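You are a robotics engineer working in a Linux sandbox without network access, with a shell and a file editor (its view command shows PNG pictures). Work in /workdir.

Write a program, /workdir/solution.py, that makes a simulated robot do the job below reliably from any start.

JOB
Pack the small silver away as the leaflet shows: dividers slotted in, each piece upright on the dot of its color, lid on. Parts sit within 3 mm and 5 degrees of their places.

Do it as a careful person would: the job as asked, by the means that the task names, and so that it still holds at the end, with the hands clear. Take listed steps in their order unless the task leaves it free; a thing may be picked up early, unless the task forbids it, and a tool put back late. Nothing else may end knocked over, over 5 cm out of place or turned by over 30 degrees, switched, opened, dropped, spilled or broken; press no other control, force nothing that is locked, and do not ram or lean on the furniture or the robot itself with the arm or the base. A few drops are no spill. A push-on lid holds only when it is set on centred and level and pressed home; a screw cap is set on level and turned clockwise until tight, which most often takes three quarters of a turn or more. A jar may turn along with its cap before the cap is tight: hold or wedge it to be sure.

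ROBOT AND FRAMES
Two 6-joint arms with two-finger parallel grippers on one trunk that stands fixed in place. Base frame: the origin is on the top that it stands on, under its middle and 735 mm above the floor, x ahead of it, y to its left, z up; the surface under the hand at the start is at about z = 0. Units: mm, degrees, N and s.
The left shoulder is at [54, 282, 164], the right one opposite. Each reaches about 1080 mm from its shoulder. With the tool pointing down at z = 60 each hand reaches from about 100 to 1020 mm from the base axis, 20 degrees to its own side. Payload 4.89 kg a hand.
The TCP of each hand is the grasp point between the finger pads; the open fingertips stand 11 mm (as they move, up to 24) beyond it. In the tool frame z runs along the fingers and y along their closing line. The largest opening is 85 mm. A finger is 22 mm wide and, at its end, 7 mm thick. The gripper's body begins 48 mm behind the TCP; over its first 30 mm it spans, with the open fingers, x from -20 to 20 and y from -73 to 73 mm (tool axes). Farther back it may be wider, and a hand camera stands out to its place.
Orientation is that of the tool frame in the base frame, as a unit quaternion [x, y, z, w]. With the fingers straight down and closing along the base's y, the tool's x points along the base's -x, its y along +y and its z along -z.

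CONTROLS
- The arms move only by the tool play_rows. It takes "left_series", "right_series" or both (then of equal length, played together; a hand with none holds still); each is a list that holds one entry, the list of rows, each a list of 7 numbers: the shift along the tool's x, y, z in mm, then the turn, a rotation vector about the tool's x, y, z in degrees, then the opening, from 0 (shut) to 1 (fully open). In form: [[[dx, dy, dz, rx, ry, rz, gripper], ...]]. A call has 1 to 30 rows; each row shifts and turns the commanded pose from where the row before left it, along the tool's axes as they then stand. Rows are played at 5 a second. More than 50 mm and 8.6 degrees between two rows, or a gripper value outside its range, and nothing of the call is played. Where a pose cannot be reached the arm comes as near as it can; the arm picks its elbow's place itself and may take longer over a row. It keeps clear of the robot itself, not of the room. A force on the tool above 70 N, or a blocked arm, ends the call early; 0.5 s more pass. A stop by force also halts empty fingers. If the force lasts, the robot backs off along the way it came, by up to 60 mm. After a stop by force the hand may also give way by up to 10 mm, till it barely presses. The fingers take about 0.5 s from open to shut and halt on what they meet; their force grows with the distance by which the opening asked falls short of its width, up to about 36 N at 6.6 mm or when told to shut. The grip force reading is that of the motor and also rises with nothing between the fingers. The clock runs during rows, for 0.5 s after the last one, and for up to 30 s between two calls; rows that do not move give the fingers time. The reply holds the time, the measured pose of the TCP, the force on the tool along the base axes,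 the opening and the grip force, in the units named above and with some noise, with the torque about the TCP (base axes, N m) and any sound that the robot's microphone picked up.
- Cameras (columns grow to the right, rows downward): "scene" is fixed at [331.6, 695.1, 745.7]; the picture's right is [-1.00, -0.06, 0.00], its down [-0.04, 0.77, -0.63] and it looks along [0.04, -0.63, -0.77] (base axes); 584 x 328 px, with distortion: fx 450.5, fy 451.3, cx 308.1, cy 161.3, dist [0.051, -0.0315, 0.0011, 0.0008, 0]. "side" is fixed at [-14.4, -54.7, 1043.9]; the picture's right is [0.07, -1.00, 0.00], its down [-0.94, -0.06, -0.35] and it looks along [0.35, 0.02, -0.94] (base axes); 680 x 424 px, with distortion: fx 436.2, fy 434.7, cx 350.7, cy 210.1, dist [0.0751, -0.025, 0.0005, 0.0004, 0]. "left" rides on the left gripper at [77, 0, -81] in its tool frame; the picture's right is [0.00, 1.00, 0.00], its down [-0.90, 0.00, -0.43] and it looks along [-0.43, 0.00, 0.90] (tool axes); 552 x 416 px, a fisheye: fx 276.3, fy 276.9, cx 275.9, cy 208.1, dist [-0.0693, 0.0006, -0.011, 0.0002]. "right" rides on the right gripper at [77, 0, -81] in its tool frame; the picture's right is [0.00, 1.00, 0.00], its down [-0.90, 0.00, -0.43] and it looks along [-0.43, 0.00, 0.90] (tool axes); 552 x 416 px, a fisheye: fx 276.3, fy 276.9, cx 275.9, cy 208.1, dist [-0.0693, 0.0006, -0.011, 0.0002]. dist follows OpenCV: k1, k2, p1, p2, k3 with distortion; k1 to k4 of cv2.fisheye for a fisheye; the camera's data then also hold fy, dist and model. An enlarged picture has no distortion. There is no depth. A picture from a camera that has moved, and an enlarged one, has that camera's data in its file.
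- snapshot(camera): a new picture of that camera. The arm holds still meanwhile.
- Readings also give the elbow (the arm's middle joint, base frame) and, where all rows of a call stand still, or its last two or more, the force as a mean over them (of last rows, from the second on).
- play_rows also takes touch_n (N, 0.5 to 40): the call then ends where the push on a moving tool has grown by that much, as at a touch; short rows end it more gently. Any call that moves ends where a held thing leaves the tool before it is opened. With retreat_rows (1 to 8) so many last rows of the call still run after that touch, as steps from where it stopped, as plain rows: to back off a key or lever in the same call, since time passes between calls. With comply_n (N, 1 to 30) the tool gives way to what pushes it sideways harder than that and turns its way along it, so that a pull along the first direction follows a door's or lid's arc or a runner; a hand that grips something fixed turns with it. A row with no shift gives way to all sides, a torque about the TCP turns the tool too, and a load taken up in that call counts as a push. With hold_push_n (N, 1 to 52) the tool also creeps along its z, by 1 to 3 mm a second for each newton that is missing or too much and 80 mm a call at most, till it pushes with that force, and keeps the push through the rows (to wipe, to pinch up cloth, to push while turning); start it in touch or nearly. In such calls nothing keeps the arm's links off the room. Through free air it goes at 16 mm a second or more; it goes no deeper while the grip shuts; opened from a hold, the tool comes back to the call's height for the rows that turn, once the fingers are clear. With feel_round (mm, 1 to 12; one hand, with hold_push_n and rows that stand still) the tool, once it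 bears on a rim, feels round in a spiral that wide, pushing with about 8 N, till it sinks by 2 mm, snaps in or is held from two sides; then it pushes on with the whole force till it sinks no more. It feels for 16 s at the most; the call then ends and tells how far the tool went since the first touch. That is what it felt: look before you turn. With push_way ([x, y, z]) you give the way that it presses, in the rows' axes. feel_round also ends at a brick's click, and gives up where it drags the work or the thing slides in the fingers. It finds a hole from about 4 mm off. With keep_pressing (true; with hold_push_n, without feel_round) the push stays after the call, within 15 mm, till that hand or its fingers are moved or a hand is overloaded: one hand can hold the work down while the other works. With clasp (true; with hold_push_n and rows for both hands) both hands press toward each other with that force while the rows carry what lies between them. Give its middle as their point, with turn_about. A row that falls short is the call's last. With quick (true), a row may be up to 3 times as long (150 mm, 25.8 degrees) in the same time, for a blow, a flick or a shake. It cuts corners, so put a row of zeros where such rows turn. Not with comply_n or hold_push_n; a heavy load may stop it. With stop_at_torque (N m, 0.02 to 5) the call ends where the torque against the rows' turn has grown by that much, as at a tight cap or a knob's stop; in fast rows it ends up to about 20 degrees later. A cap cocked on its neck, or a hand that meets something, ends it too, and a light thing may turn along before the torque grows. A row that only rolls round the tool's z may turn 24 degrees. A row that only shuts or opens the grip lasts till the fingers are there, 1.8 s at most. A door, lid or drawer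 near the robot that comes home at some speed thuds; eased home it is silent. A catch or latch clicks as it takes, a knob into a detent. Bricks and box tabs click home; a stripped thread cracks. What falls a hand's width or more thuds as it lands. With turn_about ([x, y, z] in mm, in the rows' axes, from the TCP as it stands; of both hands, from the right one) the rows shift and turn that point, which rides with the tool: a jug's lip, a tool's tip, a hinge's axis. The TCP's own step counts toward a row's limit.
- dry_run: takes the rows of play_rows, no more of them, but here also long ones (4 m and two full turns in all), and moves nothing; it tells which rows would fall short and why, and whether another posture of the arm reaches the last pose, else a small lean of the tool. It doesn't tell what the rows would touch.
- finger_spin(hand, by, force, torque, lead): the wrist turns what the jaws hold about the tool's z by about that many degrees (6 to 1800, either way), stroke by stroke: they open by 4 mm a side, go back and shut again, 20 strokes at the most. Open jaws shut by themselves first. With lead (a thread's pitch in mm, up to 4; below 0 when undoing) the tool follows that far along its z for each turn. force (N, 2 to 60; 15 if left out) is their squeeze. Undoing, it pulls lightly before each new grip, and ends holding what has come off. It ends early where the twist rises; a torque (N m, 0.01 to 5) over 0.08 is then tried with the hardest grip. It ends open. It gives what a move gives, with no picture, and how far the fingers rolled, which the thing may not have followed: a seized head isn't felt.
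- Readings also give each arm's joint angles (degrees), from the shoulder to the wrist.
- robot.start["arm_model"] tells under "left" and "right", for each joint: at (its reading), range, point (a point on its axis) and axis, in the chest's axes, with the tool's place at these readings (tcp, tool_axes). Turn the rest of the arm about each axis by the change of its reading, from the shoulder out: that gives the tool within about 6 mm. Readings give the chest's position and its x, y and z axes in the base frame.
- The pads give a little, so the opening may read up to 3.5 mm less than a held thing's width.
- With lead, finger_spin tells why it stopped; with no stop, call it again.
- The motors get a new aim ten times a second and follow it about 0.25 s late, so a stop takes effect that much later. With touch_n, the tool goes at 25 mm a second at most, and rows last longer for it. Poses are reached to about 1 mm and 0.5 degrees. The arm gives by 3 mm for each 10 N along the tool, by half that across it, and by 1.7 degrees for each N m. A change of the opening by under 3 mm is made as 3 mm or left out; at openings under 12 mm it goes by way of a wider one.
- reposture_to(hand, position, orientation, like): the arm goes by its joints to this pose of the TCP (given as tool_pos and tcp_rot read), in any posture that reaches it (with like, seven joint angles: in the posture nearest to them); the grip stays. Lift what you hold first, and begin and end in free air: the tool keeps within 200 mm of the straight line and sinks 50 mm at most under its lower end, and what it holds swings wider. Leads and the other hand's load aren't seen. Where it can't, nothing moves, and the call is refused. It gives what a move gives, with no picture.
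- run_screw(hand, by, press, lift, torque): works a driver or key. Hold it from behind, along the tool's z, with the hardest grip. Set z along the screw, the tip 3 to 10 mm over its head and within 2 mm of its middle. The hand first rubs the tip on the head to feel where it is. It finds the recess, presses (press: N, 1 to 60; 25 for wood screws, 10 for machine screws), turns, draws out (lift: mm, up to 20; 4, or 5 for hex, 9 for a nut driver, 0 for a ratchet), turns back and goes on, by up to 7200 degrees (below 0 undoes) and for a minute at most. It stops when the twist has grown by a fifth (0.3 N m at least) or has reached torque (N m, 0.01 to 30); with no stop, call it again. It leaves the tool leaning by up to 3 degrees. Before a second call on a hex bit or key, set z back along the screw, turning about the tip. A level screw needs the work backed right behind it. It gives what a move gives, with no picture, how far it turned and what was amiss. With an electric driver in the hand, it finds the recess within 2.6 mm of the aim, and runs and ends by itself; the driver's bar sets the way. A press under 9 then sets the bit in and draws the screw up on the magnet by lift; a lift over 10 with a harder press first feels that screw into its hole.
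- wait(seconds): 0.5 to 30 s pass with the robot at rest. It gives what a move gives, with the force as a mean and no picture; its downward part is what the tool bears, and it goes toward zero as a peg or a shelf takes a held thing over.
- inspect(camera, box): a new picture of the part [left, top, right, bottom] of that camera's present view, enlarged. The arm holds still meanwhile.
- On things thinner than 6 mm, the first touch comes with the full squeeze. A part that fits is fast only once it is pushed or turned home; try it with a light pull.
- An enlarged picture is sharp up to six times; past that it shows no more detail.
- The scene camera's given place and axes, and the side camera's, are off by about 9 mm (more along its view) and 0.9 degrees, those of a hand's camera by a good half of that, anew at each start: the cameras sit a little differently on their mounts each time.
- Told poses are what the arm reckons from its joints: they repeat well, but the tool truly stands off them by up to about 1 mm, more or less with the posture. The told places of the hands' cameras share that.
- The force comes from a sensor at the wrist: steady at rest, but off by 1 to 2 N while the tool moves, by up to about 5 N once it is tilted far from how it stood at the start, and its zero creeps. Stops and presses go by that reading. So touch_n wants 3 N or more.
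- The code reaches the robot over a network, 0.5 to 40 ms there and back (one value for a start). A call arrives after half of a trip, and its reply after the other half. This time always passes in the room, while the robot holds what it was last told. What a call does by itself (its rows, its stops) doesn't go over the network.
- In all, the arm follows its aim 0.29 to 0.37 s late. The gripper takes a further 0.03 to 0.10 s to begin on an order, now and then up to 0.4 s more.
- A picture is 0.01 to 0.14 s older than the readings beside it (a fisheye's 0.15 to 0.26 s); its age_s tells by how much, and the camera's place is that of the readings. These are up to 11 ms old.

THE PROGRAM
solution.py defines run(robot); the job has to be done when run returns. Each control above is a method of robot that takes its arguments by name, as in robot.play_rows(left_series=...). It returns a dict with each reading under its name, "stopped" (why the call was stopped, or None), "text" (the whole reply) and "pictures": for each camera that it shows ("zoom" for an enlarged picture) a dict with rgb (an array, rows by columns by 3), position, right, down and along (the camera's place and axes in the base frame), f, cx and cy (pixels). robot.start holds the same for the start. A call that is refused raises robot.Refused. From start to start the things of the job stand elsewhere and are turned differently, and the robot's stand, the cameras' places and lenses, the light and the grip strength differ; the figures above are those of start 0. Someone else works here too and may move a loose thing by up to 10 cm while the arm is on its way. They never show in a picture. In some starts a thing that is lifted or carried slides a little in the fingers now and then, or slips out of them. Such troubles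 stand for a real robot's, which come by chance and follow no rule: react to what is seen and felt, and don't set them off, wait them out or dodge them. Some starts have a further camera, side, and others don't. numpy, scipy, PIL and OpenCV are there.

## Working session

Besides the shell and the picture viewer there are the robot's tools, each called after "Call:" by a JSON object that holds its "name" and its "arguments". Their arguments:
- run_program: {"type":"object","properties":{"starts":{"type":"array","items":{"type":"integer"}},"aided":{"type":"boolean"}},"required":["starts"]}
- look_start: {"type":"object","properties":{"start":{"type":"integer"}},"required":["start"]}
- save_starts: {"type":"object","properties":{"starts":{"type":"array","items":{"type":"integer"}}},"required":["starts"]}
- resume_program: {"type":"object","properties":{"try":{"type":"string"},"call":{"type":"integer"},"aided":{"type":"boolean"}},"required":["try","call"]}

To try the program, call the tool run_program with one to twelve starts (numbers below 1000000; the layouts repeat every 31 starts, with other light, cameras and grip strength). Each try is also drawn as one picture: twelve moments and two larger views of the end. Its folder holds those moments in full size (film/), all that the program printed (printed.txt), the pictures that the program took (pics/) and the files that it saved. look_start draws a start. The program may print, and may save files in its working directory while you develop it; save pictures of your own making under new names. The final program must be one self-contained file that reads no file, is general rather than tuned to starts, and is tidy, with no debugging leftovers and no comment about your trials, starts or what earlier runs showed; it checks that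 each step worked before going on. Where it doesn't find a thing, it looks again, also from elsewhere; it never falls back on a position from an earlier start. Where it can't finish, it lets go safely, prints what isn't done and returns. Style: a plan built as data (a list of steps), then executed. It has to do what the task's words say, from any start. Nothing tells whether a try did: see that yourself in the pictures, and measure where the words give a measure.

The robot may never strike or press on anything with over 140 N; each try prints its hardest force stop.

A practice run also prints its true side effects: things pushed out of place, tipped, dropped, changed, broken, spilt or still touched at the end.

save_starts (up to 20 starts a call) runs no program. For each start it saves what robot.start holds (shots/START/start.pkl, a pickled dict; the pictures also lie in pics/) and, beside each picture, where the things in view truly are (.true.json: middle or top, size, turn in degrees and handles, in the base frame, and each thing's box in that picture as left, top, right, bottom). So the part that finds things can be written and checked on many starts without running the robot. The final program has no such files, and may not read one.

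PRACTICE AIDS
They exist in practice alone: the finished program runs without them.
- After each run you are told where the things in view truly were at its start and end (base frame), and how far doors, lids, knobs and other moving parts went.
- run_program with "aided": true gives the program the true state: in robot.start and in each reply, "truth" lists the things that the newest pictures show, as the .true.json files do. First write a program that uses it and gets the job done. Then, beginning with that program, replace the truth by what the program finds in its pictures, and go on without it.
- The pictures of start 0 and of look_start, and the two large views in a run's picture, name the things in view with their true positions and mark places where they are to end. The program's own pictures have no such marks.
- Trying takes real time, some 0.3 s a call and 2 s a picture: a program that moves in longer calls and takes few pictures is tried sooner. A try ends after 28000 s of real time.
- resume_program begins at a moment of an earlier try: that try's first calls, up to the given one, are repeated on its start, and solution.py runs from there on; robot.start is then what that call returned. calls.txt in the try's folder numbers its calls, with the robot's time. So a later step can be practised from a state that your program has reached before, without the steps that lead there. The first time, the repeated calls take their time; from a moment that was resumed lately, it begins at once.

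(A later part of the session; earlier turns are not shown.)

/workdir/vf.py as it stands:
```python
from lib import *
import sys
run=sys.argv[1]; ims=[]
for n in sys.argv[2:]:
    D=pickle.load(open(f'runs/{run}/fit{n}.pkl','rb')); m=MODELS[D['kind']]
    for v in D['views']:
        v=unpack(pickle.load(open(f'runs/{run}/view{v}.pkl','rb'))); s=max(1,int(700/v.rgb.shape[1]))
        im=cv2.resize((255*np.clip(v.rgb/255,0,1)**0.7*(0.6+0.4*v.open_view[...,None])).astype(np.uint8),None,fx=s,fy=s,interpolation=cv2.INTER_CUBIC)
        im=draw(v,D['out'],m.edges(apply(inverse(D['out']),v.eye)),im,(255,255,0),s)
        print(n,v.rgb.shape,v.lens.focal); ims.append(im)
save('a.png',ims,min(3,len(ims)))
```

Call:
{"name": "run_program", "arguments": {"starts": [12,0,29,6], "aided": true}}

```text
start 12: the program ran to its end; ended at 1643 s after 1119 calls; force stops 0; side effects: none; picture: runs/018_start12/film.png
truly, at the start (base frame, mm): long divider middle [315.0, 257.0, 23.0], turned 0.0 degrees; short divider middle [240.0, 317.0, 23.0], turned 0.0 degrees; short divider middle [240.0, 377.0, 23.0], turned 0.0 degrees; short divider middle [390.0, 317.0, 23.0], turned 0.0 degrees; short divider middle [390.0, 377.0, 23.0], turned 0.0 degrees; salt cellar middle [232.0, -212.0, 32.0], turned -2.0 degrees; cordial cup middle [112.0, 159.0, 28.0], turned 69.0 degrees; cordial cup middle [527.0, -252.0, 19.0], turned 87.0 degrees; cordial cup middle [351.0, -158.0, 36.0], turned -90.0 degrees; pepper pot middle [229.0, -141.0, 36.0], turned 6.0 degrees; pepper pot middle [458.0, -305.0, 36.0], turned -156.0 degrees; cordial cup middle [116.0, -282.0, 18.0], turned -95.0 degrees; cordial cup middle [168.0, -347.0, 36.0], turned 22.0 degrees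; cordial cup middle [116.0, -159.0, 19.0], turned -87.0 degrees; salt cellar middle [429.0, -158.0, 32.0], turned -90.0 degrees; storage box lid middle [403.0, 47.0, 52.0], turned -90.0 degrees
truly, at the end (base frame, mm): long divider middle [235.0, 48.0, 35.0], turned -90.0 degrees; short divider middle [235.0, -39.0, 35.0], turned 0.0 degrees; short divider middle [236.0, 77.0, 35.0], turned 0.0 degrees; short divider middle [236.0, 19.0, 35.0], turned 0.0 degrees; short divider middle [236.0, 135.0, 35.0], turned 0.0 degrees; salt cellar middle [204.0, -69.0, 44.0], turned -61.0 degrees; cordial cup middle [204.0, -11.0, 48.0], turned 54.0 degrees; cordial cup middle [265.0, 105.0, 48.0], turned -75.0 degrees; cordial cup middle [265.0, -11.0, 48.0], turned -75.0 degrees; pepper pot middle [265.0, -69.0, 48.0], turned 81.0 degrees; pepper pot middle [205.0, 164.0, 48.0], turned -96.0 degrees; cordial cup middle [205.0, 105.0, 48.0], turned -120.0 degrees; cordial cup middle [205.0, 47.0, 48.0], turned 52.0 degrees; cordial cup middle [265.0, 46.0, 48.0], turned 17.0 degrees; salt cellar middle [265.0, 163.0, 44.0], turned -117.0 degrees; storage box lid middle [235.0, 47.0, 63.0], turned -90.0 degrees
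pack cup 6 of 6: no way for the left arm
pack lid 1 of 1: the lid is not between the fingers
pack lid 1 of 1: the lid is not between the fingers
pack lid 1 of 1: the lid is not between the fingers
pack lid 1 of 1: the lid is not between the fingers
pack lid 1 of 1: the lid is not between the fingers
The box is packed and its lid is on.

start 0: the program ran to its end; ended at 1660 s after 1273 calls; force stops 0; side effects: none; picture: runs/018_start0/film.png
truly, at the start (base frame, mm): long divider middle [315.0, 257.0, 23.0], turned 0.0 degrees; short divider middle [240.0, 317.0, 23.0], turned 0.0 degrees; short divider middle [240.0, 377.0, 23.0], turned 0.0 degrees; short divider middle [390.0, 317.0, 23.0], turned 0.0 degrees; short divider middle [390.0, 377.0, 23.0], turned 0.0 degrees; salt cellar middle [17.0, -204.0, 24.0], turned 162.0 degrees; cordial cup middle [124.0, -98.0, 19.0], turned 73.0 degrees; cordial cup middle [384.0, -266.0, 36.0], turned -84.0 degrees; cordial cup middle [351.0, -158.0, 36.0], turned -90.0 degrees; pepper pot middle [272.0, -229.0, 36.0], turned -135.0 degrees; pepper pot middle [456.0, -307.0, 36.0], turned 31.0 degrees; cordial cup middle [195.0, -233.0, 36.0], turned -90.0 degrees; cordial cup middle [222.0, -349.0, 36.0], turned -117.0 degrees; cordial cup middle [275.0, -157.0, 36.0], turned -24.0 degrees; salt cellar middle [412.0, -168.0, 32.0], turned 82.0 degrees; storage box lid middle [403.0, 47.0, 52.0], turned -90.0 degrees
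truly, at the end (base frame, mm): long divider middle [236.0, 48.0, 35.0], turned -90.0 degrees; short divider middle [235.0, -39.0, 35.0], turned 0.0 degrees; short divider middle [236.0, 77.0, 35.0], turned 0.0 degrees; short divider middle [236.0, 19.0, 35.0], turned 0.0 degrees; short divider middle [236.0, 135.0, 35.0], turned 0.0 degrees; salt cellar middle [204.0, -70.0, 44.0], turned -151.0 degrees; cordial cup middle [266.0, 104.0, 48.0], turned 117.0 degrees; cordial cup middle [265.0, 48.0, 48.0], turned -55.0 degrees; cordial cup middle [265.0, -11.0, 48.0], turned -60.0 degrees; pepper pot middle [265.0, -68.0, 48.0], turned -75.0 degrees; pepper pot middle [205.0, 163.0, 48.0], turned 31.0 degrees; cordial cup middle [205.0, 48.0, 48.0], turned -45.0 degrees; cordial cup middle [204.0, 104.0, 48.0], turned -72.0 degrees; cordial cup middle [206.0, -11.0, 48.0], turned 6.0 degrees; salt cellar middle [264.0, 162.0, 44.0], turned 157.0 degrees; storage box lid middle [235.0, 47.0, 63.0], turned -90.0 degrees
pack cup 6 of 6: the cup is not between the fingers
pack salt cellar 2 of 2: no way to set the salt cellar down
pack salt cellar 2 of 2: no way to set the salt cellar down
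pack salt cellar 2 of 2: the salt cellar does not go down
pack salt cellar 2 of 2: no way to set the salt cellar down
pack salt cellar 2 of 2: the salt cellar does not go down
pack salt cellar 2 of 2: no way to set the salt cellar down
pack salt cellar 2 of 2: the salt cellar does not go down
The box is packed and its lid is on.

start 29: the program ran to its end; ended at 1477 s after 1050 calls; force stops 0; side effects: none; picture: runs/018_start29/film.png
truly, at the start (base frame, mm): long divider middle [315.0, 207.0, 23.0], turned 0.0 degrees; short divider middle [240.0, 267.0, 23.0], turned 0.0 degrees; short divider middle [240.0, 327.0, 23.0], turned 0.0 degrees; short divider middle [390.0, 267.0, 23.0], turned 0.0 degrees; short divider middle [390.0, 327.0, 23.0], turned 0.0 degrees; salt cellar middle [11.0, -225.0, 24.0], turned -7.0 degrees; cordial cup middle [225.0, -340.0, 36.0], turned -164.0 degrees; cordial cup middle [405.0, -320.0, 36.0], turned 41.0 degrees; cordial cup middle [361.0, -218.0, 36.0], turned -68.0 degrees; pepper pot middle [36.0, -128.0, 28.0], turned -161.0 degrees; pepper pot middle [523.0, -412.0, 17.0], turned 64.0 degrees; cordial cup middle [283.0, -205.0, 36.0], turned -95.0 degrees; cordial cup middle [260.0, -456.0, 18.0], turned 1.0 degrees; cordial cup middle [301.0, -281.0, 36.0], turned 23.0 degrees; salt cellar middle [429.0, -208.0, 32.0], turned -90.0 degrees; storage box lid middle [403.0, -3.0, 52.0], turned -90.0 degrees
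truly, at the end (base frame, mm): long divider middle [236.0, -2.0, 35.0], turned -90.0 degrees; short divider middle [236.0, -89.0, 35.0], turned 0.0 degrees; short divider middle [235.0, 27.0, 35.0], turned 0.0 degrees; short divider middle [236.0, -31.0, 35.0], turned 0.0 degrees; short divider middle [236.0, 84.0, 35.0], turned 0.0 degrees; salt cellar middle [204.0, -120.0, 44.0], turned 55.0 degrees; cordial cup middle [265.0, -3.0, 48.0], turned 156.0 degrees; cordial cup middle [206.0, 55.0, 48.0], turned 118.0 degrees; cordial cup middle [265.0, -61.0, 48.0], turned -27.0 degrees; pepper pot middle [265.0, -119.0, 48.0], turned 124.0 degrees; pepper pot middle [205.0, 113.0, 48.0], turned 117.0 degrees; cordial cup middle [205.0, -61.0, 48.0], turned -50.0 degrees; cordial cup middle [265.0, 55.0, 48.0], turned -96.0 degrees; cordial cup middle [205.0, -3.0, 48.0], turned 52.0 degrees; salt cellar middle [265.0, 114.0, 44.0], turned -4.0 degrees; storage box lid middle [236.0, -4.0, 63.0], turned -90.0 degrees
pack long divider 1 of 1: the long divider does not go down
The box is packed and its lid is on.

start 6: the program ran to its end; ended at 3283 s after 1985 calls; force stops 0; side effects: none; picture: runs/018_start6/film.png
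truly, at the start (base frame, mm): long divider middle [315.0, 157.0, 23.0], turned 0.0 degrees; short divider middle [240.0, 217.0, 23.0], turned 0.0 degrees; short divider middle [240.0, 277.0, 23.0], turned 0.0 degrees; short divider middle [390.0, 217.0, 23.0], turned 0.0 degrees; short divider middle [390.0, 277.0, 23.0], turned 0.0 degrees; salt cellar middle [66.0, -168.0, 24.0], turned 119.0 degrees; cordial cup middle [103.0, -97.0, 28.0], turned 76.0 degrees; cordial cup middle [407.0, -372.0, 36.0], turned -87.0 degrees; cordial cup middle [367.0, -258.0, 36.0], turned -67.0 degrees; pepper pot middle [-5.0, -226.0, 28.0], turned -98.0 degrees; pepper pot middle [435.0, -470.0, 32.0], turned 103.0 degrees; cordial cup middle [271.0, -256.0, 36.0], turned -114.0 degrees; cordial cup middle [211.0, -483.0, 19.0], turned 168.0 degrees; cordial cup middle [324.0, -346.0, 36.0], turned -137.0 degrees; salt cellar middle [432.0, -274.0, 32.0], turned -96.0 degrees; storage box lid middle [403.0, -53.0, 52.0], turned -90.0 degrees
truly, at the end (base frame, mm): long divider middle [315.0, 157.0, 23.0], turned 0.0 degrees; short divider middle [240.0, 217.0, 23.0], turned 0.0 degrees; short divider middle [240.0, 277.0, 23.0], turned 0.0 degrees; short divider middle [390.0, 217.0, 23.0], turned 0.0 degrees; short divider middle [390.0, 277.0, 23.0], turned 0.0 degrees; salt cellar middle [66.0, -168.0, 24.0], turned 119.0 degrees; cordial cup middle [103.0, -97.0, 28.0], turned 76.0 degrees; cordial cup middle [407.0, -372.0, 36.0], turned -87.0 degrees; cordial cup middle [367.0, -258.0, 36.0], turned -67.0 degrees; pepper pot middle [-5.0, -226.0, 28.0], turned -98.0 degrees; pepper pot middle [435.0, -470.0, 32.0], turned 103.0 degrees; cordial cup middle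 [271.0, -256.0, 36.0], turned -114.0 degrees; cordial cup middle [211.0, -483.0, 19.0], turned 168.0 degrees; cordial cup middle [324.0, -346.0, 36.0], turned -137.0 degrees; salt cellar middle [432.0, -274.0, 32.0], turned -96.0 degrees; storage box lid middle [403.0, -53.0, 52.0], turned -90.0 degrees
find the box and the things: not found: cup
find the box and the things: not found: cup
find the box and the things: not found: cup
find the box and the things: not found: cup
find the box and the things: not found: cup
find the box and the things: not found: cup
find the box and the things: not found: cup
find the box and the things: not found: cup
Not done: find the box and the things; pack long divider 1 of 1; pack short divider 1 of 4; pack short divider 2 of 4; pack short divider 3 of 4; pack short divider 4 of 4; pack cup 1 of 6; pack cup 2 of 6; pack cup 3 of 6; pack cup 4 of 6; pack cup 5 of 6; pack cup 6 of 6; pack pepper pot 1 of 2; pack pepper pot 2 of 2; pack salt cellar 1 of 2; pack salt cellar 2 of 2; check the box's contents; pack lid 1 of 1
```

```bash
cd /workdir; grep -E "==|next_move|NOT|!!|dry|STOP" runs/018_start12/log.txt | cut -c1-170 | sed -n '14,70p'
```

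```text
== pack cup 2 of 6 c431 430s
 next_move c437 0.6s cup [ 350.98 -157.93   36.  ] tilt 0 -> right cost 1.7/0.0 slant 0 legs 2 goals 1 [265.03 -11.32  48.04]
== pack cup 3 of 6 c476 459s
 next_move c482 0.4s cup [ 168.09 -346.89   36.  ] tilt 0 -> left cost 3.6/1.4 slant 30 legs 2 goals 1 [205.14  46.79  48.04]
== pack cup 4 of 6 c525 514s
 next_move c531 0.4s cup [ 116.02 -159.65   18.83] tilt 89 -> right cost 6.6/2.9 slant 45 legs 2 goals 1 [265.07  47.1   48.01]
== pack cup 5 of 6 c575 580s
 next_move c581 1.0s cup [ 115.66 -281.34   17.88] tilt 89 -> left cost 6.8/5.5 slant 105 legs 2 goals 12 [ 338. -272.   27.]
 next_move c626 0.5s cup [ 337.57 -272.9    26.44] tilt 89 -> left cost 6.1/2.9 slant 45 legs 2 goals 1 [205.15 105.18  48.01]
== pack cup 6 of 6 c665 687s
 next_move c671 1.0s cup [ 526.87 -251.73   17.95] tilt 89 -> right cost 1.1/0.0 slant 90 legs 2 goals 12 [ 338. -272.   27.]
!! pack cup 6 of 6: no way for the left arm
 next_move c677 1.7s cup [ 526.89 -251.57   18.76] tilt 89 -> left cost 0.8/0.5 slant 105 legs 2 goals 12 [ 338. -272.   27.]
 next_move c718 0.5s cup [ 258.25 -304.35   26.59] tilt 89 -> right cost 7.3/4.5 slant 30 legs 2 goals 1 [265.15 105.1   48.01]
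== pack pepper pot 1 of 2 c761 909s
 next_move c767 1.1s pepper pot [ 229.01 -140.74   36.  ] tilt 0 -> right cost 2.7/1.0 slant 15 legs 2 goals 1 [264.92 -69.32  48.04]
== pack pepper pot 2 of 2 c806 939s
 next_move c812 1.1s pepper pot [ 457.77 -304.92   36.  ] tilt 0 -> right cost 2.4/1.0 slant 15 legs 2 goals 1 [205.36 162.79  48.04]
== pack salt cellar 1 of 2 c851 971s
 next_move c857 0.4s salt cellar [ 231.53 -212.41   31.5 ] tilt 0 -> right cost 1.5/0.3 slant 15 legs 2 goals 1 [204.92 -69.21  43.54]
== pack salt cellar 2 of 2 c896 1004s
 next_move c902 0.6s salt cellar [ 429.47 -158.04   31.5 ] tilt 0 -> right cost 1.3/0.3 slant 15 legs 2 goals 1 [265.36 162.68  43.54]
== check the box's contents c941 1035s
== pack lid 1 of 1 c959 1052s
 next_move c965 0.0s lid [403.18  46.59  39.86] tilt 0 -> right cost 0.8/0.4 slant 0 legs 2 goals 1 [235.14  46.74  51.04]
!! pack lid 1 of 1: the lid is not between the fingers
 next_move c987 0.0s lid [402.92  46.93  40.05] tilt 0 -> right cost 0.9/0.5 slant 0 legs 2 goals 1 [235.14  46.74  51.04]
!! pack lid 1 of 1: the lid is not between the fingers
 next_move c1009 0.0s lid [402.32  46.61  40.15] tilt 0 -> right cost 0.7/0.4 slant 0 legs 2 goals 1 [235.14  46.74  51.04]
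!! pack lid 1 of 1: the lid is not between the fingers
 next_move c1031 0.0s lid [403.13  46.55  39.73] tilt 0 -> right cost 0.9/0.5 slant 0 legs 2 goals 1 [235.14  46.74  51.04]
!! pack lid 1 of 1: the lid is not between the fingers
 next_move c1053 0.0s lid [402.9   46.42  39.98] tilt 1 -> right cost 0.7/0.4 slant 0 legs 2 goals 1 [235.14  46.74  51.04]
!! pack lid 1 of 1: the lid is not between the fingers
 next_move c1075 0.1s lid [402.77  46.67  40.02] tilt 0 -> right cost 0.2/0.1 slant 0 legs 2 goals 1 [235.14  46.74  51.04]
== take the hands away c1118 1156s
!! The box is packed and its lid is on.
```

```bash
cd /workdir && sed -n '/== pack salt cellar 2/,/== check/p' runs/018_start0/log.txt | cut -c1-200 | grep -v "check_hold" | head -60
```

```text
== pack salt cellar 2 of 2 c885 766s
 state885
  fit104 c891 measure salt cellar sh=0.73 at=[ 411.9 -168.    32.3] moved=[-0.1 -0.   0.8] 0.3deg tilt=0.3 yaw=0.0 err=[-0.1 -0.   0.3] ttilt=0 tyaw=82.0
  fit105 c891 measure salt cellar sh=0.52 at=[ 412.  -167.6   31.5] moved=[0.1 0.4 0. ] 0.0deg tilt=0.0 yaw=0.0 err=[ 0.   0.4 -0.5] ttilt=0 tyaw=82.0
 next_move c891 0.8s salt cellar [ 412.04 -167.59   31.5 ] tilt 0 -> right cost 1.2/0.3 slant 15 legs 2 goals 1 [265.19 162.43  44.37]
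  fit106 c895 confirm salt cellar sh=0.93 at=[ 412.2 -167.9   31.5] moved=[ 0.1 -0.3  0. ] 0.0deg tilt=0.0 yaw=45.0 err=[ 0.2  0.1 -0.5] ttilt=0 tyaw=82.0
  fit107 c901 confirm salt cellar sh=0.91 at=[ 412.4 -167.9   31.5] moved=[ 0.3 -0.   0. ] 0.0deg tilt=0.0 yaw=45.0 err=[ 0.4  0.1 -0.5] ttilt=0 tyaw=82.0
 pick c903 9.1s opening 38.9 F [-0.2  0.1 -1. ]
!! pack salt cellar 2 of 2: no way to set the salt cellar down
   call 915 {'touch_n': 5} pos [333.8, -192.1, 66.7] F [-1.0, -0.3, 3.6] T [0.07, -0.36, -0.03] touch []
 lower c915 2.4s short 11.4 goal [ 322.  -192.    31.5] 0.00
 put_back c917 7.4s done
 state917
  fit111 c924 measure salt cellar sh=0.83 at=[ 315.3 -192.    32.1] moved=[0.9 0.  0.6] 0.2deg tilt=0.2 yaw=0.0 err=[0.3 0.  0.1] ttilt=0 tyaw=38.0
  fit112 c924 measure salt cellar sh=0.68 at=[ 315.2 -191.9   31.5] moved=[-0.2  0.1  0. ] 0.0deg tilt=0.0 yaw=0.0 err=[ 0.2  0.1 -0.5] ttilt=0 tyaw=38.0
 next_move c924 0.5s salt cellar [ 315.15 -191.87   31.5 ] tilt 0 -> right cost 1.1/0.3 slant 15 legs 2 goals 1 [265.19 162.43  44.37]
  fit113 c928 confirm salt cellar sh=0.92 at=[ 315.6 -192.1   31.5] moved=[ 0.5 -0.2  0. ] 0.0deg tilt=0.0 yaw=15.0 err=[ 0.6 -0.1 -0.5] ttilt=0 tyaw=38.0
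  fit114 c938 confirm salt cellar sh=0.90 at=[ 315.5 -192.    31.5] moved=[-0.1  0.1  0. ] 0.0deg tilt=0.0 yaw=15.0 err=[ 0.5  0.  -0.5] ttilt=0 tyaw=38.0
 pick c940 10.2s opening 38.9 F [-0.9 -0.2  0.2]
!! pack salt cellar 2 of 2: no way to set the salt cellar down
   call 952 {'touch_n': 5} pos [330.3, -191.8, 65.8] F [-1.4, -0.4, 3.2] T [0.06, -0.25, -0.02] touch []
 lower c952 2.6s short 5.6 goal [ 322.  -192.    31.5] 0.00
 put_back c954 8.1s done
 state954
  fit118 c961 measure salt cellar sh=0.70 at=[ 317.1 -191.9   32.3] moved=[ 1.  -0.1  0.8] 0.6deg tilt=0.6 yaw=0.0 err=[0.1 0.1 0.3] ttilt=0 tyaw=22.0
  fit119 c961 measure salt cellar sh=0.46 at=[ 316.7 -191.7   31.5] moved=[-0.5  0.3  0. ] 0.0deg tilt=0.0 yaw=0.0 err=[-0.3  0.3 -0.5] ttilt=0 tyaw=22.0
 next_move c961 0.5s salt cellar [ 316.65 -191.65   31.5 ] tilt 0 -> right cost 1.4/0.3 slant 15 legs 2 goals 1 [265.19 162.43  44.37]
  fit120 c965 confirm salt cellar sh=0.91 at=[ 316.8 -191.7   31.5] moved=[ 0.2 -0.   0. ] 0.0deg tilt=0.0 yaw=105.0 err=[-0.2  0.3 -0.5] ttilt=0 tyaw=22.0
  fit121 c975 confirm salt cellar sh=0.96 at=[ 317.  -191.7   31.5] moved=[ 0.2 -0.1  0. ] 0.0deg tilt=0.0 yaw=105.0 err=[ 0.   0.3 -0.5] ttilt=0 tyaw=22.0
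 pick c977 10.0s opening 38.9 F [ 0.5  1.1 -1.6]
   call 986 {'touch_n': 5} pos [271.0, 169.2, 79.4] F [-0.6, 0.0, 1.2] T [0.03, -0.07, 0.04] touch []
 lower c986 2.6s short 4.8 goal [265.19 162.43  44.37] 44.92
!! pack salt cellar 2 of 2: the salt cellar does not go down
   call 993 {'touch_n': 5} pos [329.9, -192.3, 67.2] F [-1.3, -0.9, 2.1] T [0.12, -0.22, -0.05] touch []
 lower c993 2.7s short 5.5 goal [ 322.  -192.    31.5] 0.00
 put_back c995 9.3s done
 state995
  fit125 c1002 measure salt cellar sh=0.75 at=[ 316.2 -191.8   32.4] moved=[0.9 0.2 0.9] 0.2deg tilt=0.2 yaw=0.0 err=[0.2 0.2 0.4] ttilt=0 tyaw=-82.0
  fit126 c1002 measure salt cellar sh=0.52 at=[ 316.6 -191.9   31.5] moved=[ 0.4 -0.1  0. ] 0.0deg tilt=0.0 yaw=0.0 err=[ 0.6  0.1 -0.5] ttilt=0 tyaw=-82.0
 next_move c1002 0.6s salt cellar [ 316.57 -191.94   31.5 ] tilt 0 -> right cost 1.4/0.3 slant 15 legs 2 goals 1 [265.19 162.43  44.37]
  fit127 c1006 confirm salt cellar sh=0.93 at=[ 315.8 -191.5   31.5] moved=[-0.8  0.4  0. ] 0.0deg tilt=0.0 yaw=105.0 err=[-0.2  0.5 -0.5] ttilt=0 tyaw=-82.0
  fit128 c1016 confirm salt cellar sh=0.95 at=[ 316.1 -191.5   31.5] moved=[ 0.3 -0.   0. ] 0.0deg tilt=0.0 yaw=105.0 err=[ 0.1  0.5 -0.5] ttilt=0 tyaw=-82.0
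 pick c1018 10.1s opening 38.9 F [ 0.8  0.5 -1.9]
!! pack salt cellar 2 of 2: no way to set the salt cellar down
   call 1030 {'touch_n': 5} pos [330.7, -192.2, 66.2] F [-1.2, -0.5, 2.9] T [0.05, -0.2, -0.01] touch []
 lower c1030 2.8s short 5.6 goal [ 322.  -192.    31.5] 0.00
 put_back c1032 8.3s done
 state1032
  fit132 c1039 measure salt cellar sh=0.81 at=[ 318.1 -191.7   32.3] moved=[-0.6  0.5  0.8] 0.1deg tilt=0.1 yaw=0.0 err=[0.1 0.3 0.3] ttilt=0 tyaw=172.0
  fit133 c1039 measure salt cellar sh=0.59 at=[ 317.8 -191.6   31.5] moved=[-0.3  0.1  0. ] 0.0deg tilt=0.0 yaw=0.0 err=[-0.2  0.4 -0.5] ttilt=0 tyaw=172.0
 next_move c1039 0.6s salt cellar [ 317.84 -191.57   31.5 ] tilt 0 -> right cost 1.1/0.3 slant 15 legs 2 goals 1 [265.19 162.43  44.37]
  fit134 c1043 confirm salt cellar sh=0.92 at=[ 318.3 -191.7   31.5] moved=[ 0.5 -0.1  0. ] 0.0deg tilt=0.0 yaw=15.0 err=[ 0.3  0.3 -0.5] ttilt=0 tyaw=172.0
  fit135 c1053 confirm salt cellar sh=0.92 at=[ 318.4 -191.8   31.5] moved=[ 0.1 -0.1  0. ] 0.0deg tilt=0.0 yaw=15.0 err=[ 0.4  0.2 -0.5] ttilt=0 tyaw=172.0
 pick c1055 10.5s opening 39.2 F [-0.9 -0.6  0. ]
   call 1072 {'touch_n': 5} pos [272.2, 168.9, 79.1] F [-0.2, 0.1, 1.2] T [0.06, -0.03, 0.01] touch []
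 lower c1072 9.0s short 4.6 goal [265.19 162.43  44.37] 44.92
!! pack salt cellar 2 of 2: the salt cellar does not go down
   call 1079 {'touch_n': 5} pos [334.9, -192.3, 67.3] F [-0.7, -0.5, 3.3] T [0.08, -0.34, -0.05] touch []
 lower c1079 2.5s short 11.4 goal [ 322.  -192.    31.5] 0.00
 put_back c1081 8.3s done
```

```bash
cd /workdir && sed -n '/== pack salt cellar 2/,/== check/p' runs/018_start0/log.txt | cut -c1-200 | grep "check_hold" | head -20; echo; sed -n '/== pack lid/,/== take/p' runs/018_start12/log.txt | cut -c1-200 | grep -E "confirm|measure" | head -9
```

```text
  fit108 c907 check_hold salt cellar sh=0.86 at=[265.9 162.7 118.6] moved=[0.  0.1 3.2] 7.9deg tilt=8.2 yaw=45.1 err=[ 0.9 -0.3  3.6] ttilt=0 tyaw=82.0
  fit109 c910 check_hold salt cellar sh=0.69 at=[264.8 162.1 120.2] moved=[-0.6 -0.5  5. ] 4.6deg tilt=4.4 yaw=44.5 err=[0.8 0.1 8.2] ttilt=8 tyaw=82.0
  fit110 c911 check_hold salt cellar sh=0.67 at=[264.9 162.3 120.2] moved=[ 0.1  0.2 -0. ] 0.5deg tilt=4.9 yaw=44.5 err=[0.9 0.3 8.2] ttilt=8 tyaw=82.0
  fit115 c944 check_hold salt cellar sh=0.86 at=[263.8 162.4 117.5] moved=[0.3 0.4 3.4] 8.4deg tilt=8.1 yaw=45.2 err=[0.8 0.4 3.5] ttilt=1 tyaw=67.0
  fit116 c947 check_hold salt cellar sh=0.67 at=[265.3 163.2 120.1] moved=[-0.4 -0.1  4.7] 5.8deg tilt=6.3 yaw=45.1 err=[0.3 0.2 8.1] ttilt=8 tyaw=68.0
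  fit117 c948 check_hold salt cellar sh=0.88 at=[265.7 163.3 115.4] moved=[ 0.4  0.1 -4.7] 5.8deg tilt=0.5 yaw=45.2 err=[0.7 0.3 3.4] ttilt=8 tyaw=68.0
  fit122 c981 check_hold salt cellar sh=0.83 at=[267.5 163.2 119. ] moved=[0.2 0.3 2.9] 8.1deg tilt=7.9 yaw=44.6 err=[0.5 0.2 4. ] ttilt=0 tyaw=-38.0
  fit123 c984 check_hold salt cellar sh=0.82 at=[265.1 162.  116.1] moved=[0. 0. 0.] 0.1deg tilt=0.4 yaw=45.2 err=[1.1 0.  4.1] ttilt=8 tyaw=-38.0
  fit124 c989 check_hold salt cellar sh=0.82 at=[266.1 162.2 115.1] moved=[0.  0.  0.1] 0.1deg tilt=0.1 yaw=44.6 err=[1.1 0.2 4.1] ttilt=8 tyaw=-38.0
  fit129 c1022 check_hold salt cellar sh=0.90 at=[265.  162.6 118.9] moved=[0.2 0.1 3. ] 8.0deg tilt=8.1 yaw=44.8 err=[0.  0.6 3.9] ttilt=0 tyaw=-143.0
  fit130 c1025 check_hold salt cellar sh=0.64 at=[266.1 162.4 120.2] moved=[0.2 0.3 4.6] 8.1deg tilt=8.1 yaw=44.8 err=[1.1 0.4 8.2] ttilt=8 tyaw=-143.0
  fit131 c1026 check_hold salt cellar sh=0.90 at=[265.8 162.1 115.9] moved=[-0.2 -0.3 -4.3] 7.5deg tilt=0.6 yaw=44.9 err=[0.8 0.1 3.9] ttilt=8 tyaw=-143.0
  fit136 c1059 check_hold salt cellar sh=0.83 at=[264.3 162.1 119.3] moved=[0.1 0.1 2.9] 7.8deg tilt=8.1 yaw=45.3 err=[0.3 0.1 3.3] ttilt=0 tyaw=-158.0
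  fit137 c1062 check_hold salt cellar sh=0.85 at=[265.  162.5 116.1] moved=[0.  0.  0.1] 0.1deg tilt=0.1 yaw=44.9 err=[1.  0.5 4.1] ttilt=8 tyaw=-158.0
  fit138 c1075 check_hold salt cellar sh=0.67 at=[265.7 162.5 119.3] moved=[0.4 0.6 4.3] 8.1deg tilt=8.0 yaw=45.0 err=[1.7 0.5 8.3] ttilt=8 tyaw=-158.0
  fit143 c1108 check_hold salt cellar sh=0.85 at=[264.  162.5 118.2] moved=[-0.1 -0.   2.6] 7.9deg tilt=7.5 yaw=45.2 err=[1.  0.5 3.2] ttilt=0 tyaw=-127.0
  fit144 c1111 check_hold salt cellar sh=0.67 at=[264.5 161.7 120.4] moved=[-0.3 -0.1  4.9] 6.2deg tilt=6.5 yaw=44.8 err=[0.5 0.7 8.4] ttilt=8 tyaw=-128.0
  fit145 c1112 check_hold salt cellar sh=0.85 at=[264.7 161.8 115.6] moved=[ 0.3  0.1 -4.8] 6.1deg tilt=0.6 yaw=44.8 err=[0.7 0.8 3.6] ttilt=8 tyaw=-128.0
  fit150 c1145 check_hold salt cellar sh=0.86 at=[264.8 162.4 118.5] moved=[0.1 0.1 3.2] 7.8deg tilt=8.0 yaw=45.0 err=[0.8 0.4 3.5] ttilt=0 tyaw=127.0
  fit151 c1148 check_hold salt cellar sh=0.62 at=[265.1 162.5 119. ] moved=[0.1 0.2 3.2] 5.3deg tilt=5.0 yaw=45.2 err=[1.1 0.5 7. ] ttilt=8 tyaw=127.0

  fit134 c965 measure lid sh=0.59 at=[403.2  46.6  39.9] moved=[-2.8 -3.4 -0.1] 0.6deg tilt=0.4 yaw=-90.2 err=[ 0.3 -0.5 -0.1] ttilt=0 tyaw=-90.0
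  fit135 c969 confirm lid sh=0.67 at=[401.3  46.3  39.9] moved=[-1.9 -0.3  0. ] 0.1deg tilt=0.4 yaw=-90.1 err=[-1.6 -0.8 -0.1] ttilt=0 tyaw=-90.0
  fit136 c979 confirm lid sh=0.26 at=[400.7  45.4  39.9] moved=[-0.7 -0.9  0. ] 0.3deg tilt=0.4 yaw=-90.4 err=[-2.2 -1.6 -0.1] ttilt=0 tyaw=-90.0
  fit137 c987 measure lid sh=0.69 at=[402.9  46.9  40. ] moved=[1.6 0.6 0.2] 0.5deg tilt=0.4 yaw=-90.1 err=[-0. -0.  0.] ttilt=0 tyaw=-90.0
  fit138 c991 confirm lid sh=0.60 at=[401.2  47.2  40. ] moved=[-1.7  0.3  0. ] 0.1deg tilt=0.4 yaw=-90.1 err=[-1.8  0.3  0. ] ttilt=0 tyaw=-90.0
  fit139 c1001 confirm lid sh=0.29 at=[400.7  48.2  40. ] moved=[-0.5  1.   0. ] 0.0deg tilt=0.4 yaw=-90.1 err=[-2.2  1.2  0. ] ttilt=0 tyaw=-90.0
  fit140 c1009 measure lid sh=0.72 at=[402.3  46.6  40.1] moved=[ 1.1 -0.6  0.1] 0.4deg tilt=0.1 yaw=-90.2 err=[-0.7 -0.4  0.1] ttilt=0 tyaw=-90.0
  fit141 c1013 confirm lid sh=0.61 at=[401.5  46.6  40.1] moved=[-0.9 -0.   0. ] 0.1deg tilt=0.1 yaw=-90.1 err=[-1.5 -0.4  0.1] ttilt=0 tyaw=-90.0
  fit142 c1023 confirm lid sh=0.31 at=[400.8  47.   40.1] moved=[-0.7  0.4  0. ] 0.1deg tilt=0.1 yaw=-90.2 err=[-2.2  0.   0.1] ttilt=0 tyaw=-90.0
```

```bash
cd /workdir && python3 vf.py 018_start0 107 108 109 && echo ok
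```

```text
107 (552, 552, 3) [1065.1 1065.1]
108 (552, 552, 3) [773.3 773.3]
109 (552, 552, 3) [777.3 777.3]
ok
```

View /workdir/tmp/a.png

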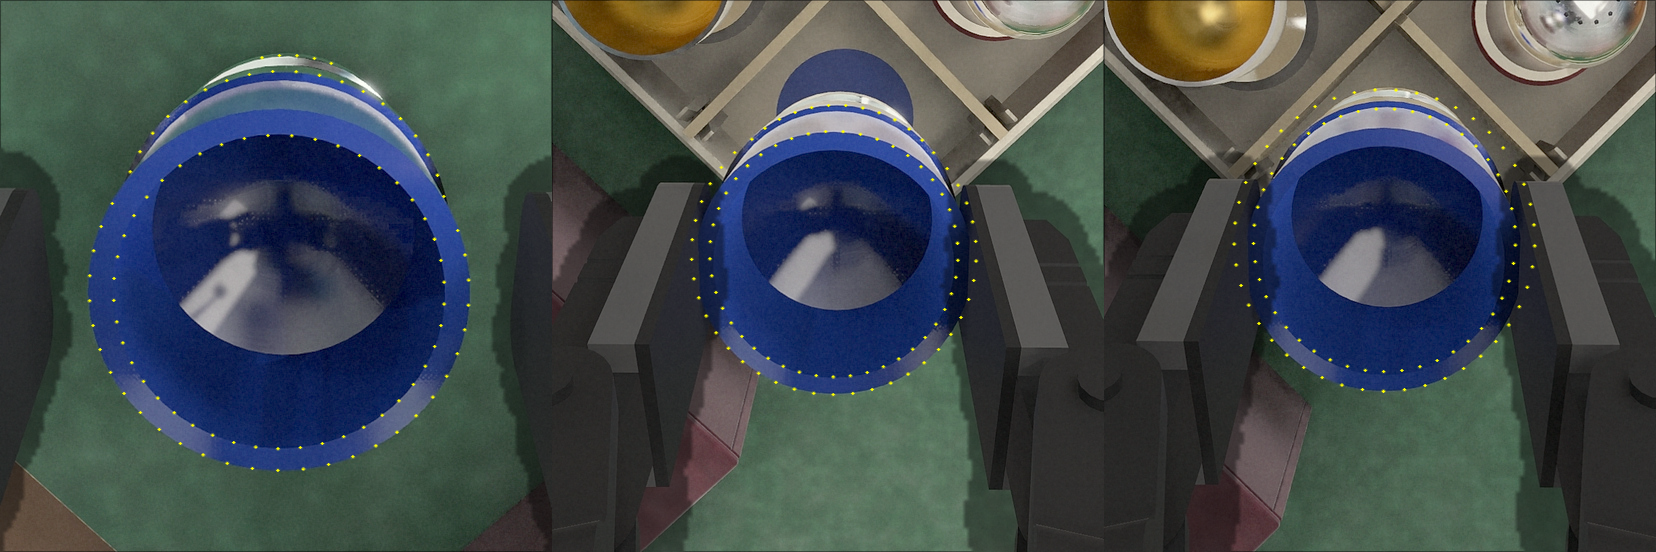

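```bash
cd /workdir && sed -n '/== pack lid/,/== take/p' runs/018_start12/log.txt | cut -c1-180 | tail -28 | grep -v "check_hold.*sh=0.[0-4]" | head -14; python3 vf.py 018_start12 135 136 153
```

```text
  fit142 c1023 confirm lid sh=0.31 at=[400.8  47.   40.1] moved=[-0.7  0.4  0. ] 0.1deg tilt=0.1 yaw=-90.2 err=[-2.2  0.   0.1] ttilt=0 tyaw=-90.0
!! pack lid 1 of 1: the lid is not between the fingers
 state1024
  fit143 c1031 measure lid sh=0.70 at=[403.1  46.5  39.7] moved=[ 1.7 -0.1 -0.4] 0.4deg tilt=0.3 yaw=-90.1 err=[ 0.2 -0.4 -0.3] ttilt=0 tyaw=-90.0
 next_move c1031 0.0s lid [403.13  46.55  39.73] tilt 0 -> right cost 0.9/0.5 slant 0 legs 2 goals 1 [235.14  46.74  51.04]
  fit144 c1035 confirm lid sh=0.61 at=[401.2  46.6  39.7] moved=[-1.9  0.1  0. ] 0.0deg tilt=0.3 yaw=-90.1 err=[-1.7 -0.4 -0.3] ttilt=0 tyaw=-90.0
  fit145 c1045 confirm lid sh=0.24 at=[401.2  47.7  39.7] moved=[-0.   1.1  0. ] 0.5deg tilt=0.3 yaw=-89.6 err=[-1.8  0.8 -0.3] ttilt=0 tyaw=-90.0
!! pack lid 1 of 1: the lid is not between the fingers
 state1046
  fit146 c1053 measure lid sh=0.65 at=[402.9  46.4  40. ] moved=[ 1.7 -0.2  0.3] 0.5deg tilt=0.8 yaw=-90.1 err=[ 0.1 -0.6 -0. ] ttilt=0 tyaw=-90.0
 next_move c1053 0.0s lid [402.9   46.42  39.98] tilt 1 -> right cost 0.7/0.4 slant 0 legs 2 goals 1 [235.14  46.74  51.04]
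  fit147 c1057 confirm lid sh=0.59 at=[401.3  46.7  40. ] moved=[-1.6  0.3  0. ] 0.0deg tilt=0.8 yaw=-90.2 err=[-1.6 -0.3 -0. ] ttilt=0 tyaw=-90.0
  fit148 c1067 confirm lid sh=0.31 at=[400.8  47.4  40. ] moved=[-0.5  0.7  0. ] 0.1deg tilt=0.8 yaw=-90.1 err=[-2.   0.4 -0. ] ttilt=0 tyaw=-90.0
!! pack lid 1 of 1: the lid is not between the fingers
135 (552, 552, 3) [262.5 262.5]
136 (552, 552, 3) [203.6 203.6]
153 (552, 552, 3) [222.6 222.6]
```

View /workdir/tmp/a.png

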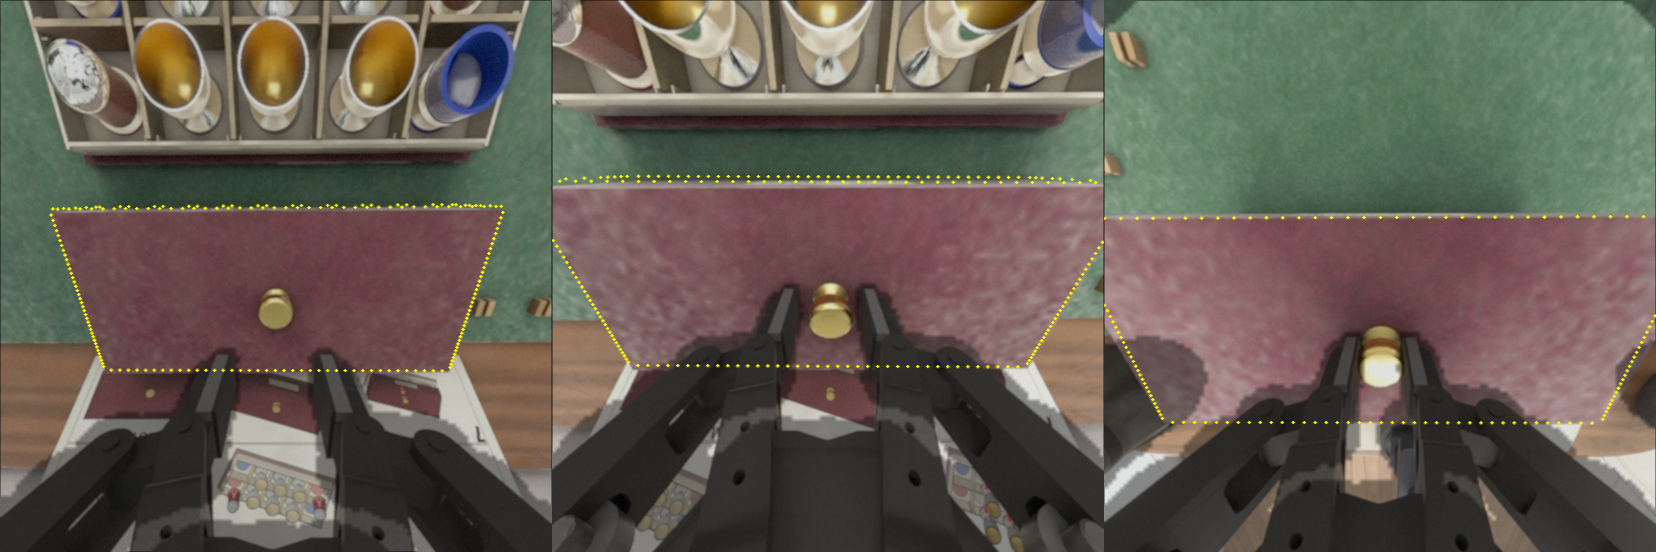

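```bash
cd /workdir && grep -E "stock|candidates cup|candidates.* cup|fit.* cup" runs/018_start6/log.txt | cut -c1-260 | head -24
```

```text
 stock1 c110 14 ['lid', 'long divider', 'short divider', 'salt cellar', 'pepper pot', 'cup']
 candidates c128 15.1s cup [ 270. -254.   36.]0! [ 406. -370.   36.]0! [ 370. -256.   36.]0! [ 210. -484.   19.]90? [104. -98.  28.]0? [104. -98.  28.]0? [270.  74.  39.]90? [198.  58.  39.]90?
  fit7 c135 measure cup sh=0.58 at=[ 210.5 -483.6   18.8] moved=[ 0.5  0.4 -0.2] 1.9deg tilt=88.9 yaw=-100.7 err=[-0.5 -0.6 -0.2] ttilt=89 tyaw=168.0
  fit8 c143 measure cup sh=0.74 at=[103.  -96.6  28.1] moved=[ 1.  -0.6  0.1] 0.4deg tilt=0.4 yaw=0.0 err=[-0.   0.4  0.1] ttilt=0 tyaw=76.0
  fit9 c143 measure cup sh=0.72 at=[102.9 -96.5  28. ] moved=[-0.1  0.1  0. ] 0.0deg tilt=0.0 yaw=0.0 err=[-0.1  0.5  0. ] ttilt=0 tyaw=76.0
  fit10 c150 measure cup sh=0.12 at=[272.6  64.7  40.1] moved=[0.6 0.7 1.1] 4.0deg tilt=90.4 yaw=102.0 err=[169.6 161.7  12.1] ttilt=0 tyaw=76.0
  fit11 c150 measure cup sh=0.22 at=[265.3  63.8  46. ] moved=[ 1.3 -0.2 -2. ] 2.5deg tilt=177.5 yaw=180.0 err=[162.3 160.8  18. ] ttilt=0 tyaw=76.0
  fit12 c156 measure cup sh=0.13 at=[211.2  66.5  37.4] moved=[ 1.2  0.5 -1.6] 2.6deg tilt=87.8 yaw=-89.3 err=[108.2 163.5   9.4] ttilt=0 tyaw=76.0
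  fit13 c156 measure cup sh=0.13 at=[211.2  66.5  37.4] moved=[ 1.2  0.5 -1.6] 2.6deg tilt=87.8 yaw=-89.3 err=[108.2 163.5   9.4] ttilt=0 tyaw=76.0
  fit14 c162 measure cup sh=0.16 at=[ 161.8 -166.2   68. ] moved=[-2.2 -0.2 -1. ] 4.5deg tilt=85.5 yaw=-169.9 err=[ 58.8 -69.2  40. ] ttilt=0 tyaw=76.0
  fit15 c162 measure cup sh=0.32 at=[ 203.5 -168.1   45.7] moved=[-0.5 -0.1 -2.3] 6.2deg tilt=173.8 yaw=-179.9 err=[-67.5  87.9   9.7] ttilt=0 tyaw=-114.0
  fit16 c168 measure cup sh=0.17 at=[ 268.  -179.1   40.4] moved=[-0.  -1.1  1.4] 2.3deg tilt=88.9 yaw=-179.0 err=[-3.  76.9  4.4] ttilt=0 tyaw=-114.0
  fit17 c168 measure cup sh=0.17 at=[ 268.  -179.1   40.4] moved=[-0.  -1.1  1.4] 2.3deg tilt=88.9 yaw=-179.0 err=[-3.  76.9  4.4] ttilt=0 tyaw=-114.0
  fit18 c174 measure cup sh=0.21 at=[136.7  46.7  17.3] moved=[-1.3 -1.3 -1.7] 5.9deg tilt=84.8 yaw=-178.6 err=[ 33.7 143.7 -10.7] ttilt=0 tyaw=76.0
  fit19 c174 measure cup sh=0.21 at=[136.7  46.7  17.3] moved=[-1.3 -1.3 -1.7] 5.9deg tilt=84.8 yaw=-178.6 err=[ 33.7 143.7 -10.7] ttilt=0 tyaw=76.0
 stock2 c221 14 ['cup']
 candidates c221 12.2s cup [198.  58.  39.]90? [202.  74.  39.]90? [144.  82.  19.]90? [ 198. -102.   39.]90? [ 262. -178.   39.]90? [200.  -2.  39.]90? [ 278. -174.   39.]90?
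  fit20 c228 measure cup sh=0.15 at=[204.5  71.8  38.7] moved=[-1.5 -0.2 -0.3] 4.4deg tilt=86.5 yaw=8.7 err=[101.5 168.8  10.7] ttilt=0 tyaw=76.0
  fit21 c228 measure cup sh=0.29 at=[204.2  63.   46. ] moved=[ 0.2  1.  -2. ] 2.2deg tilt=177.8 yaw=180.0 err=[101.2 160.   18. ] ttilt=0 tyaw=76.0
  fit22 c236 measure cup sh=0.14 at=[216.   68.4  34.5] moved=[-2.   2.4 -4.5] 6.3deg tilt=91.4 yaw=73.1 err=[113.  165.4   6.5] ttilt=0 tyaw=76.0
  fit23 c236 measure cup sh=0.27 at=[203.4  63.   46.1] moved=[-0.6 -1.  -1.9] 4.3deg tilt=175.7 yaw=180.0 err=[100.4 160.   18.1] ttilt=0 tyaw=76.0
  fit24 c242 measure cup sh=0.13 at=[135.8  80.6  17.9] moved=[-0.2  0.6 -1.1] 1.3deg tilt=88.7 yaw=170.1 err=[ 32.8 177.6 -10.1] ttilt=0 tyaw=76.0
  fit25 c242 measure cup sh=0.23 at=[167.5  75.8  35.8] moved=[ 1.5 -0.2 -1.2] 0.6deg tilt=61.4 yaw=0.0 err=[ 64.5 172.8   7.8] ttilt=0 tyaw=76.0
  fit26 c248 measure cup sh=0.17 at=[ 194.3 -119.3   32.1] moved=[-1.7  2.7 -6.9] 2.4deg tilt=90.3 yaw=178.8 err=[ 91.3 -22.3   4.1] ttilt=0 tyaw=76.0
```

```bash
cd /workdir && sed -n '/== pack long/,/== pack short divider 1/p' runs/018_start29/log.txt | cut -c1-190 | head -24; echo; sed -n '/== pack cup 6/,/== pack pep/p' runs/018_start0/log.txt | cut -c1-190 | head -12
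```

```text
== pack long divider 1 of 1 c136 228s
 state136
  fit7 c142 measure long divider sh=0.81 at=[314.8 206.9  23.4] moved=[-1.2 -1.1  0.4] 0.2deg tilt=0.2 yaw=179.9 err=[-0.2 -0.1  0.4] ttilt=0 tyaw=0.0
 next_move c142 0.0s long divider [314.82 206.85  23.42] tilt 0 -> right cost 0.4/0.0 slant 0 legs 2 goals 1 [234.81  -3.17  34.92]
  fit8 c146 confirm long divider sh=0.92 at=[313.4 207.1  23.4] moved=[-1.4  0.2  0. ] 0.0deg tilt=0.2 yaw=-0.1 err=[-1.6  0.1  0.4] ttilt=0 tyaw=0.0
  fit9 c156 confirm long divider sh=0.81 at=[313.4 207.   23.4] moved=[-0.  -0.1  0. ] 0.0deg tilt=0.2 yaw=-0.1 err=[-1.6 -0.   0.4] ttilt=0 tyaw=0.0
 pick c158 9.3s opening 2.8 F [-0.1  0.3 -0.3]
  fit10 c162 check_hold long divider sh=0.65 at=[234.7  -3.4 105.9] moved=[ 0.2 -0.   0. ] 0.0deg tilt=0.5 yaw=-90.2 err=[-0.3  0.6  0.9] ttilt=1 tyaw=-90.0
 box_in c163 0.1s [-0.13 -0.14  0.  ] 0.00
   call 173 {'touch_n': 5} pos [234.8, -3.1, 79.1] F [0.1, 0.1, 0.2] T [0.01, 0.02, -0.01] touch []
 lower c173 7.9s short 23.4 goal [234.68  -3.31  34.92] -90.05
   call 174 {'hold_push_n': 14} pos [235.2, -2.9, 68.7] F [-1.7, -2.0, 14.6] T [-0.1, 0.09, 0.02]  []
   call 175 {'hold_push_n': 7} pos [234.5, -3.3, 68.8] F [0.4, 1.6, 7.0] T [-0.12, 0.03, 0.0]  []
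   call 176 {'hold_push_n': 14} pos [234.7, -3.0, 68.7] F [-0.5, 0.5, 13.8] T [-0.09, 0.09, 0.02]  []
   call 177 {'hold_push_n': 7} pos [234.6, -3.4, 68.7] F [0.5, 2.1, 8.0] T [-0.2, 0.1, 0.03]  []
   call 178 {'hold_push_n': 14} pos [234.8, -3.4, 68.7] F [-0.1, 1.2, 13.2] T [-0.2, 0.15, 0.03]  []
 press_home c178 17.0s short 13.0
!! pack long divider 1 of 1: the long divider does not go down
  fit11 c181 check_hold long divider sh=0.73 at=[234.9  -4.2 101.2] moved=[ 0.5 -0.  -0. ] 0.0deg tilt=0.0 yaw=-90.1 err=[-0.1  0.8  0.2] ttilt=5 tyaw=-90.0
   call 193 {'touch_n': 5} pos [313.1, 207.2, 43.8] F [1.2, 0.0, 0.9] T [-0.02, 0.25, 0.02] touch []
 lower c193 10.4s short -0.4 goal [313.37 206.99  23.42] -0.12
   call 194 {'hold_push_n': 14} pos [313.2, 207.5, 43.6] F [-1.0, -2.9, 13.9] T [-0.14, 0.24, 0.0]  []
 press_home c194 2.0s short -0.6
 put_back c196 19.5s done

== pack cup 6 of 6 c638 589s
 state638
  fit68 c644 measure cup sh=0.46 at=[124.9 -98.2  17.1] moved=[ 0.7  0.6 -1.9] 2.5deg tilt=90.3 yaw=-18.7 err=[ 0.9 -0.2 -1.9] ttilt=89 tyaw=73.0
  fit69 c644 measure cup sh=0.46 at=[124.9 -98.2  17.1] moved=[ 0.7  0.6 -1.9] 2.5deg tilt=90.3 yaw=-18.7 err=[ 0.9 -0.2 -1.9] ttilt=89 tyaw=73.0
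 next_move c644 0.7s cup [124.94 -98.21  17.08] tilt 90 -> right cost 15.3/3.4 slant 75 legs 2 goals 1 [265.11 104.43  48.87]
  fit70 c649 confirm cup sh=0.48 at=[125.4 -99.1  17.1] moved=[ 0.4 -0.9  0. ] 2.2deg tilt=90.3 yaw=164.8 err=[ 1.4 -1.1 -1.9] ttilt=89 tyaw=73.0
  fit71 c659 confirm cup sh=0.46 at=[129.7 -99.7  17.1] moved=[ 4.3 -0.6  0. ] 0.0deg tilt=90.3 yaw=164.8 err=[ 5.7 -1.7 -1.9] ttilt=89 tyaw=73.0
!! pack cup 6 of 6: the cup is not between the fingers
 state660
  fit72 c668 measure cup sh=0.61 at=[124.5 -98.7  19.1] moved=[0.8 1.  0.1] 5.3deg tilt=89.1 yaw=167.4 err=[ 0.5 -0.7  0.1] ttilt=89 tyaw=73.0
 next_move c668 1.4s cup [124.49 -98.72  19.15] tilt 89 -> right cost 12.3/6.2 slant 60 legs 2 goals 1 [265.11 104.43  48.87]
  fit73 c672 confirm cup sh=0.78 at=[124.3 -98.6  19.1] moved=[-0.2  0.1  0. ] 0.0deg tilt=89.1 yaw=-101.8 err=[ 0.3 -0.6  0.1] ttilt=89 tyaw=73.0
```

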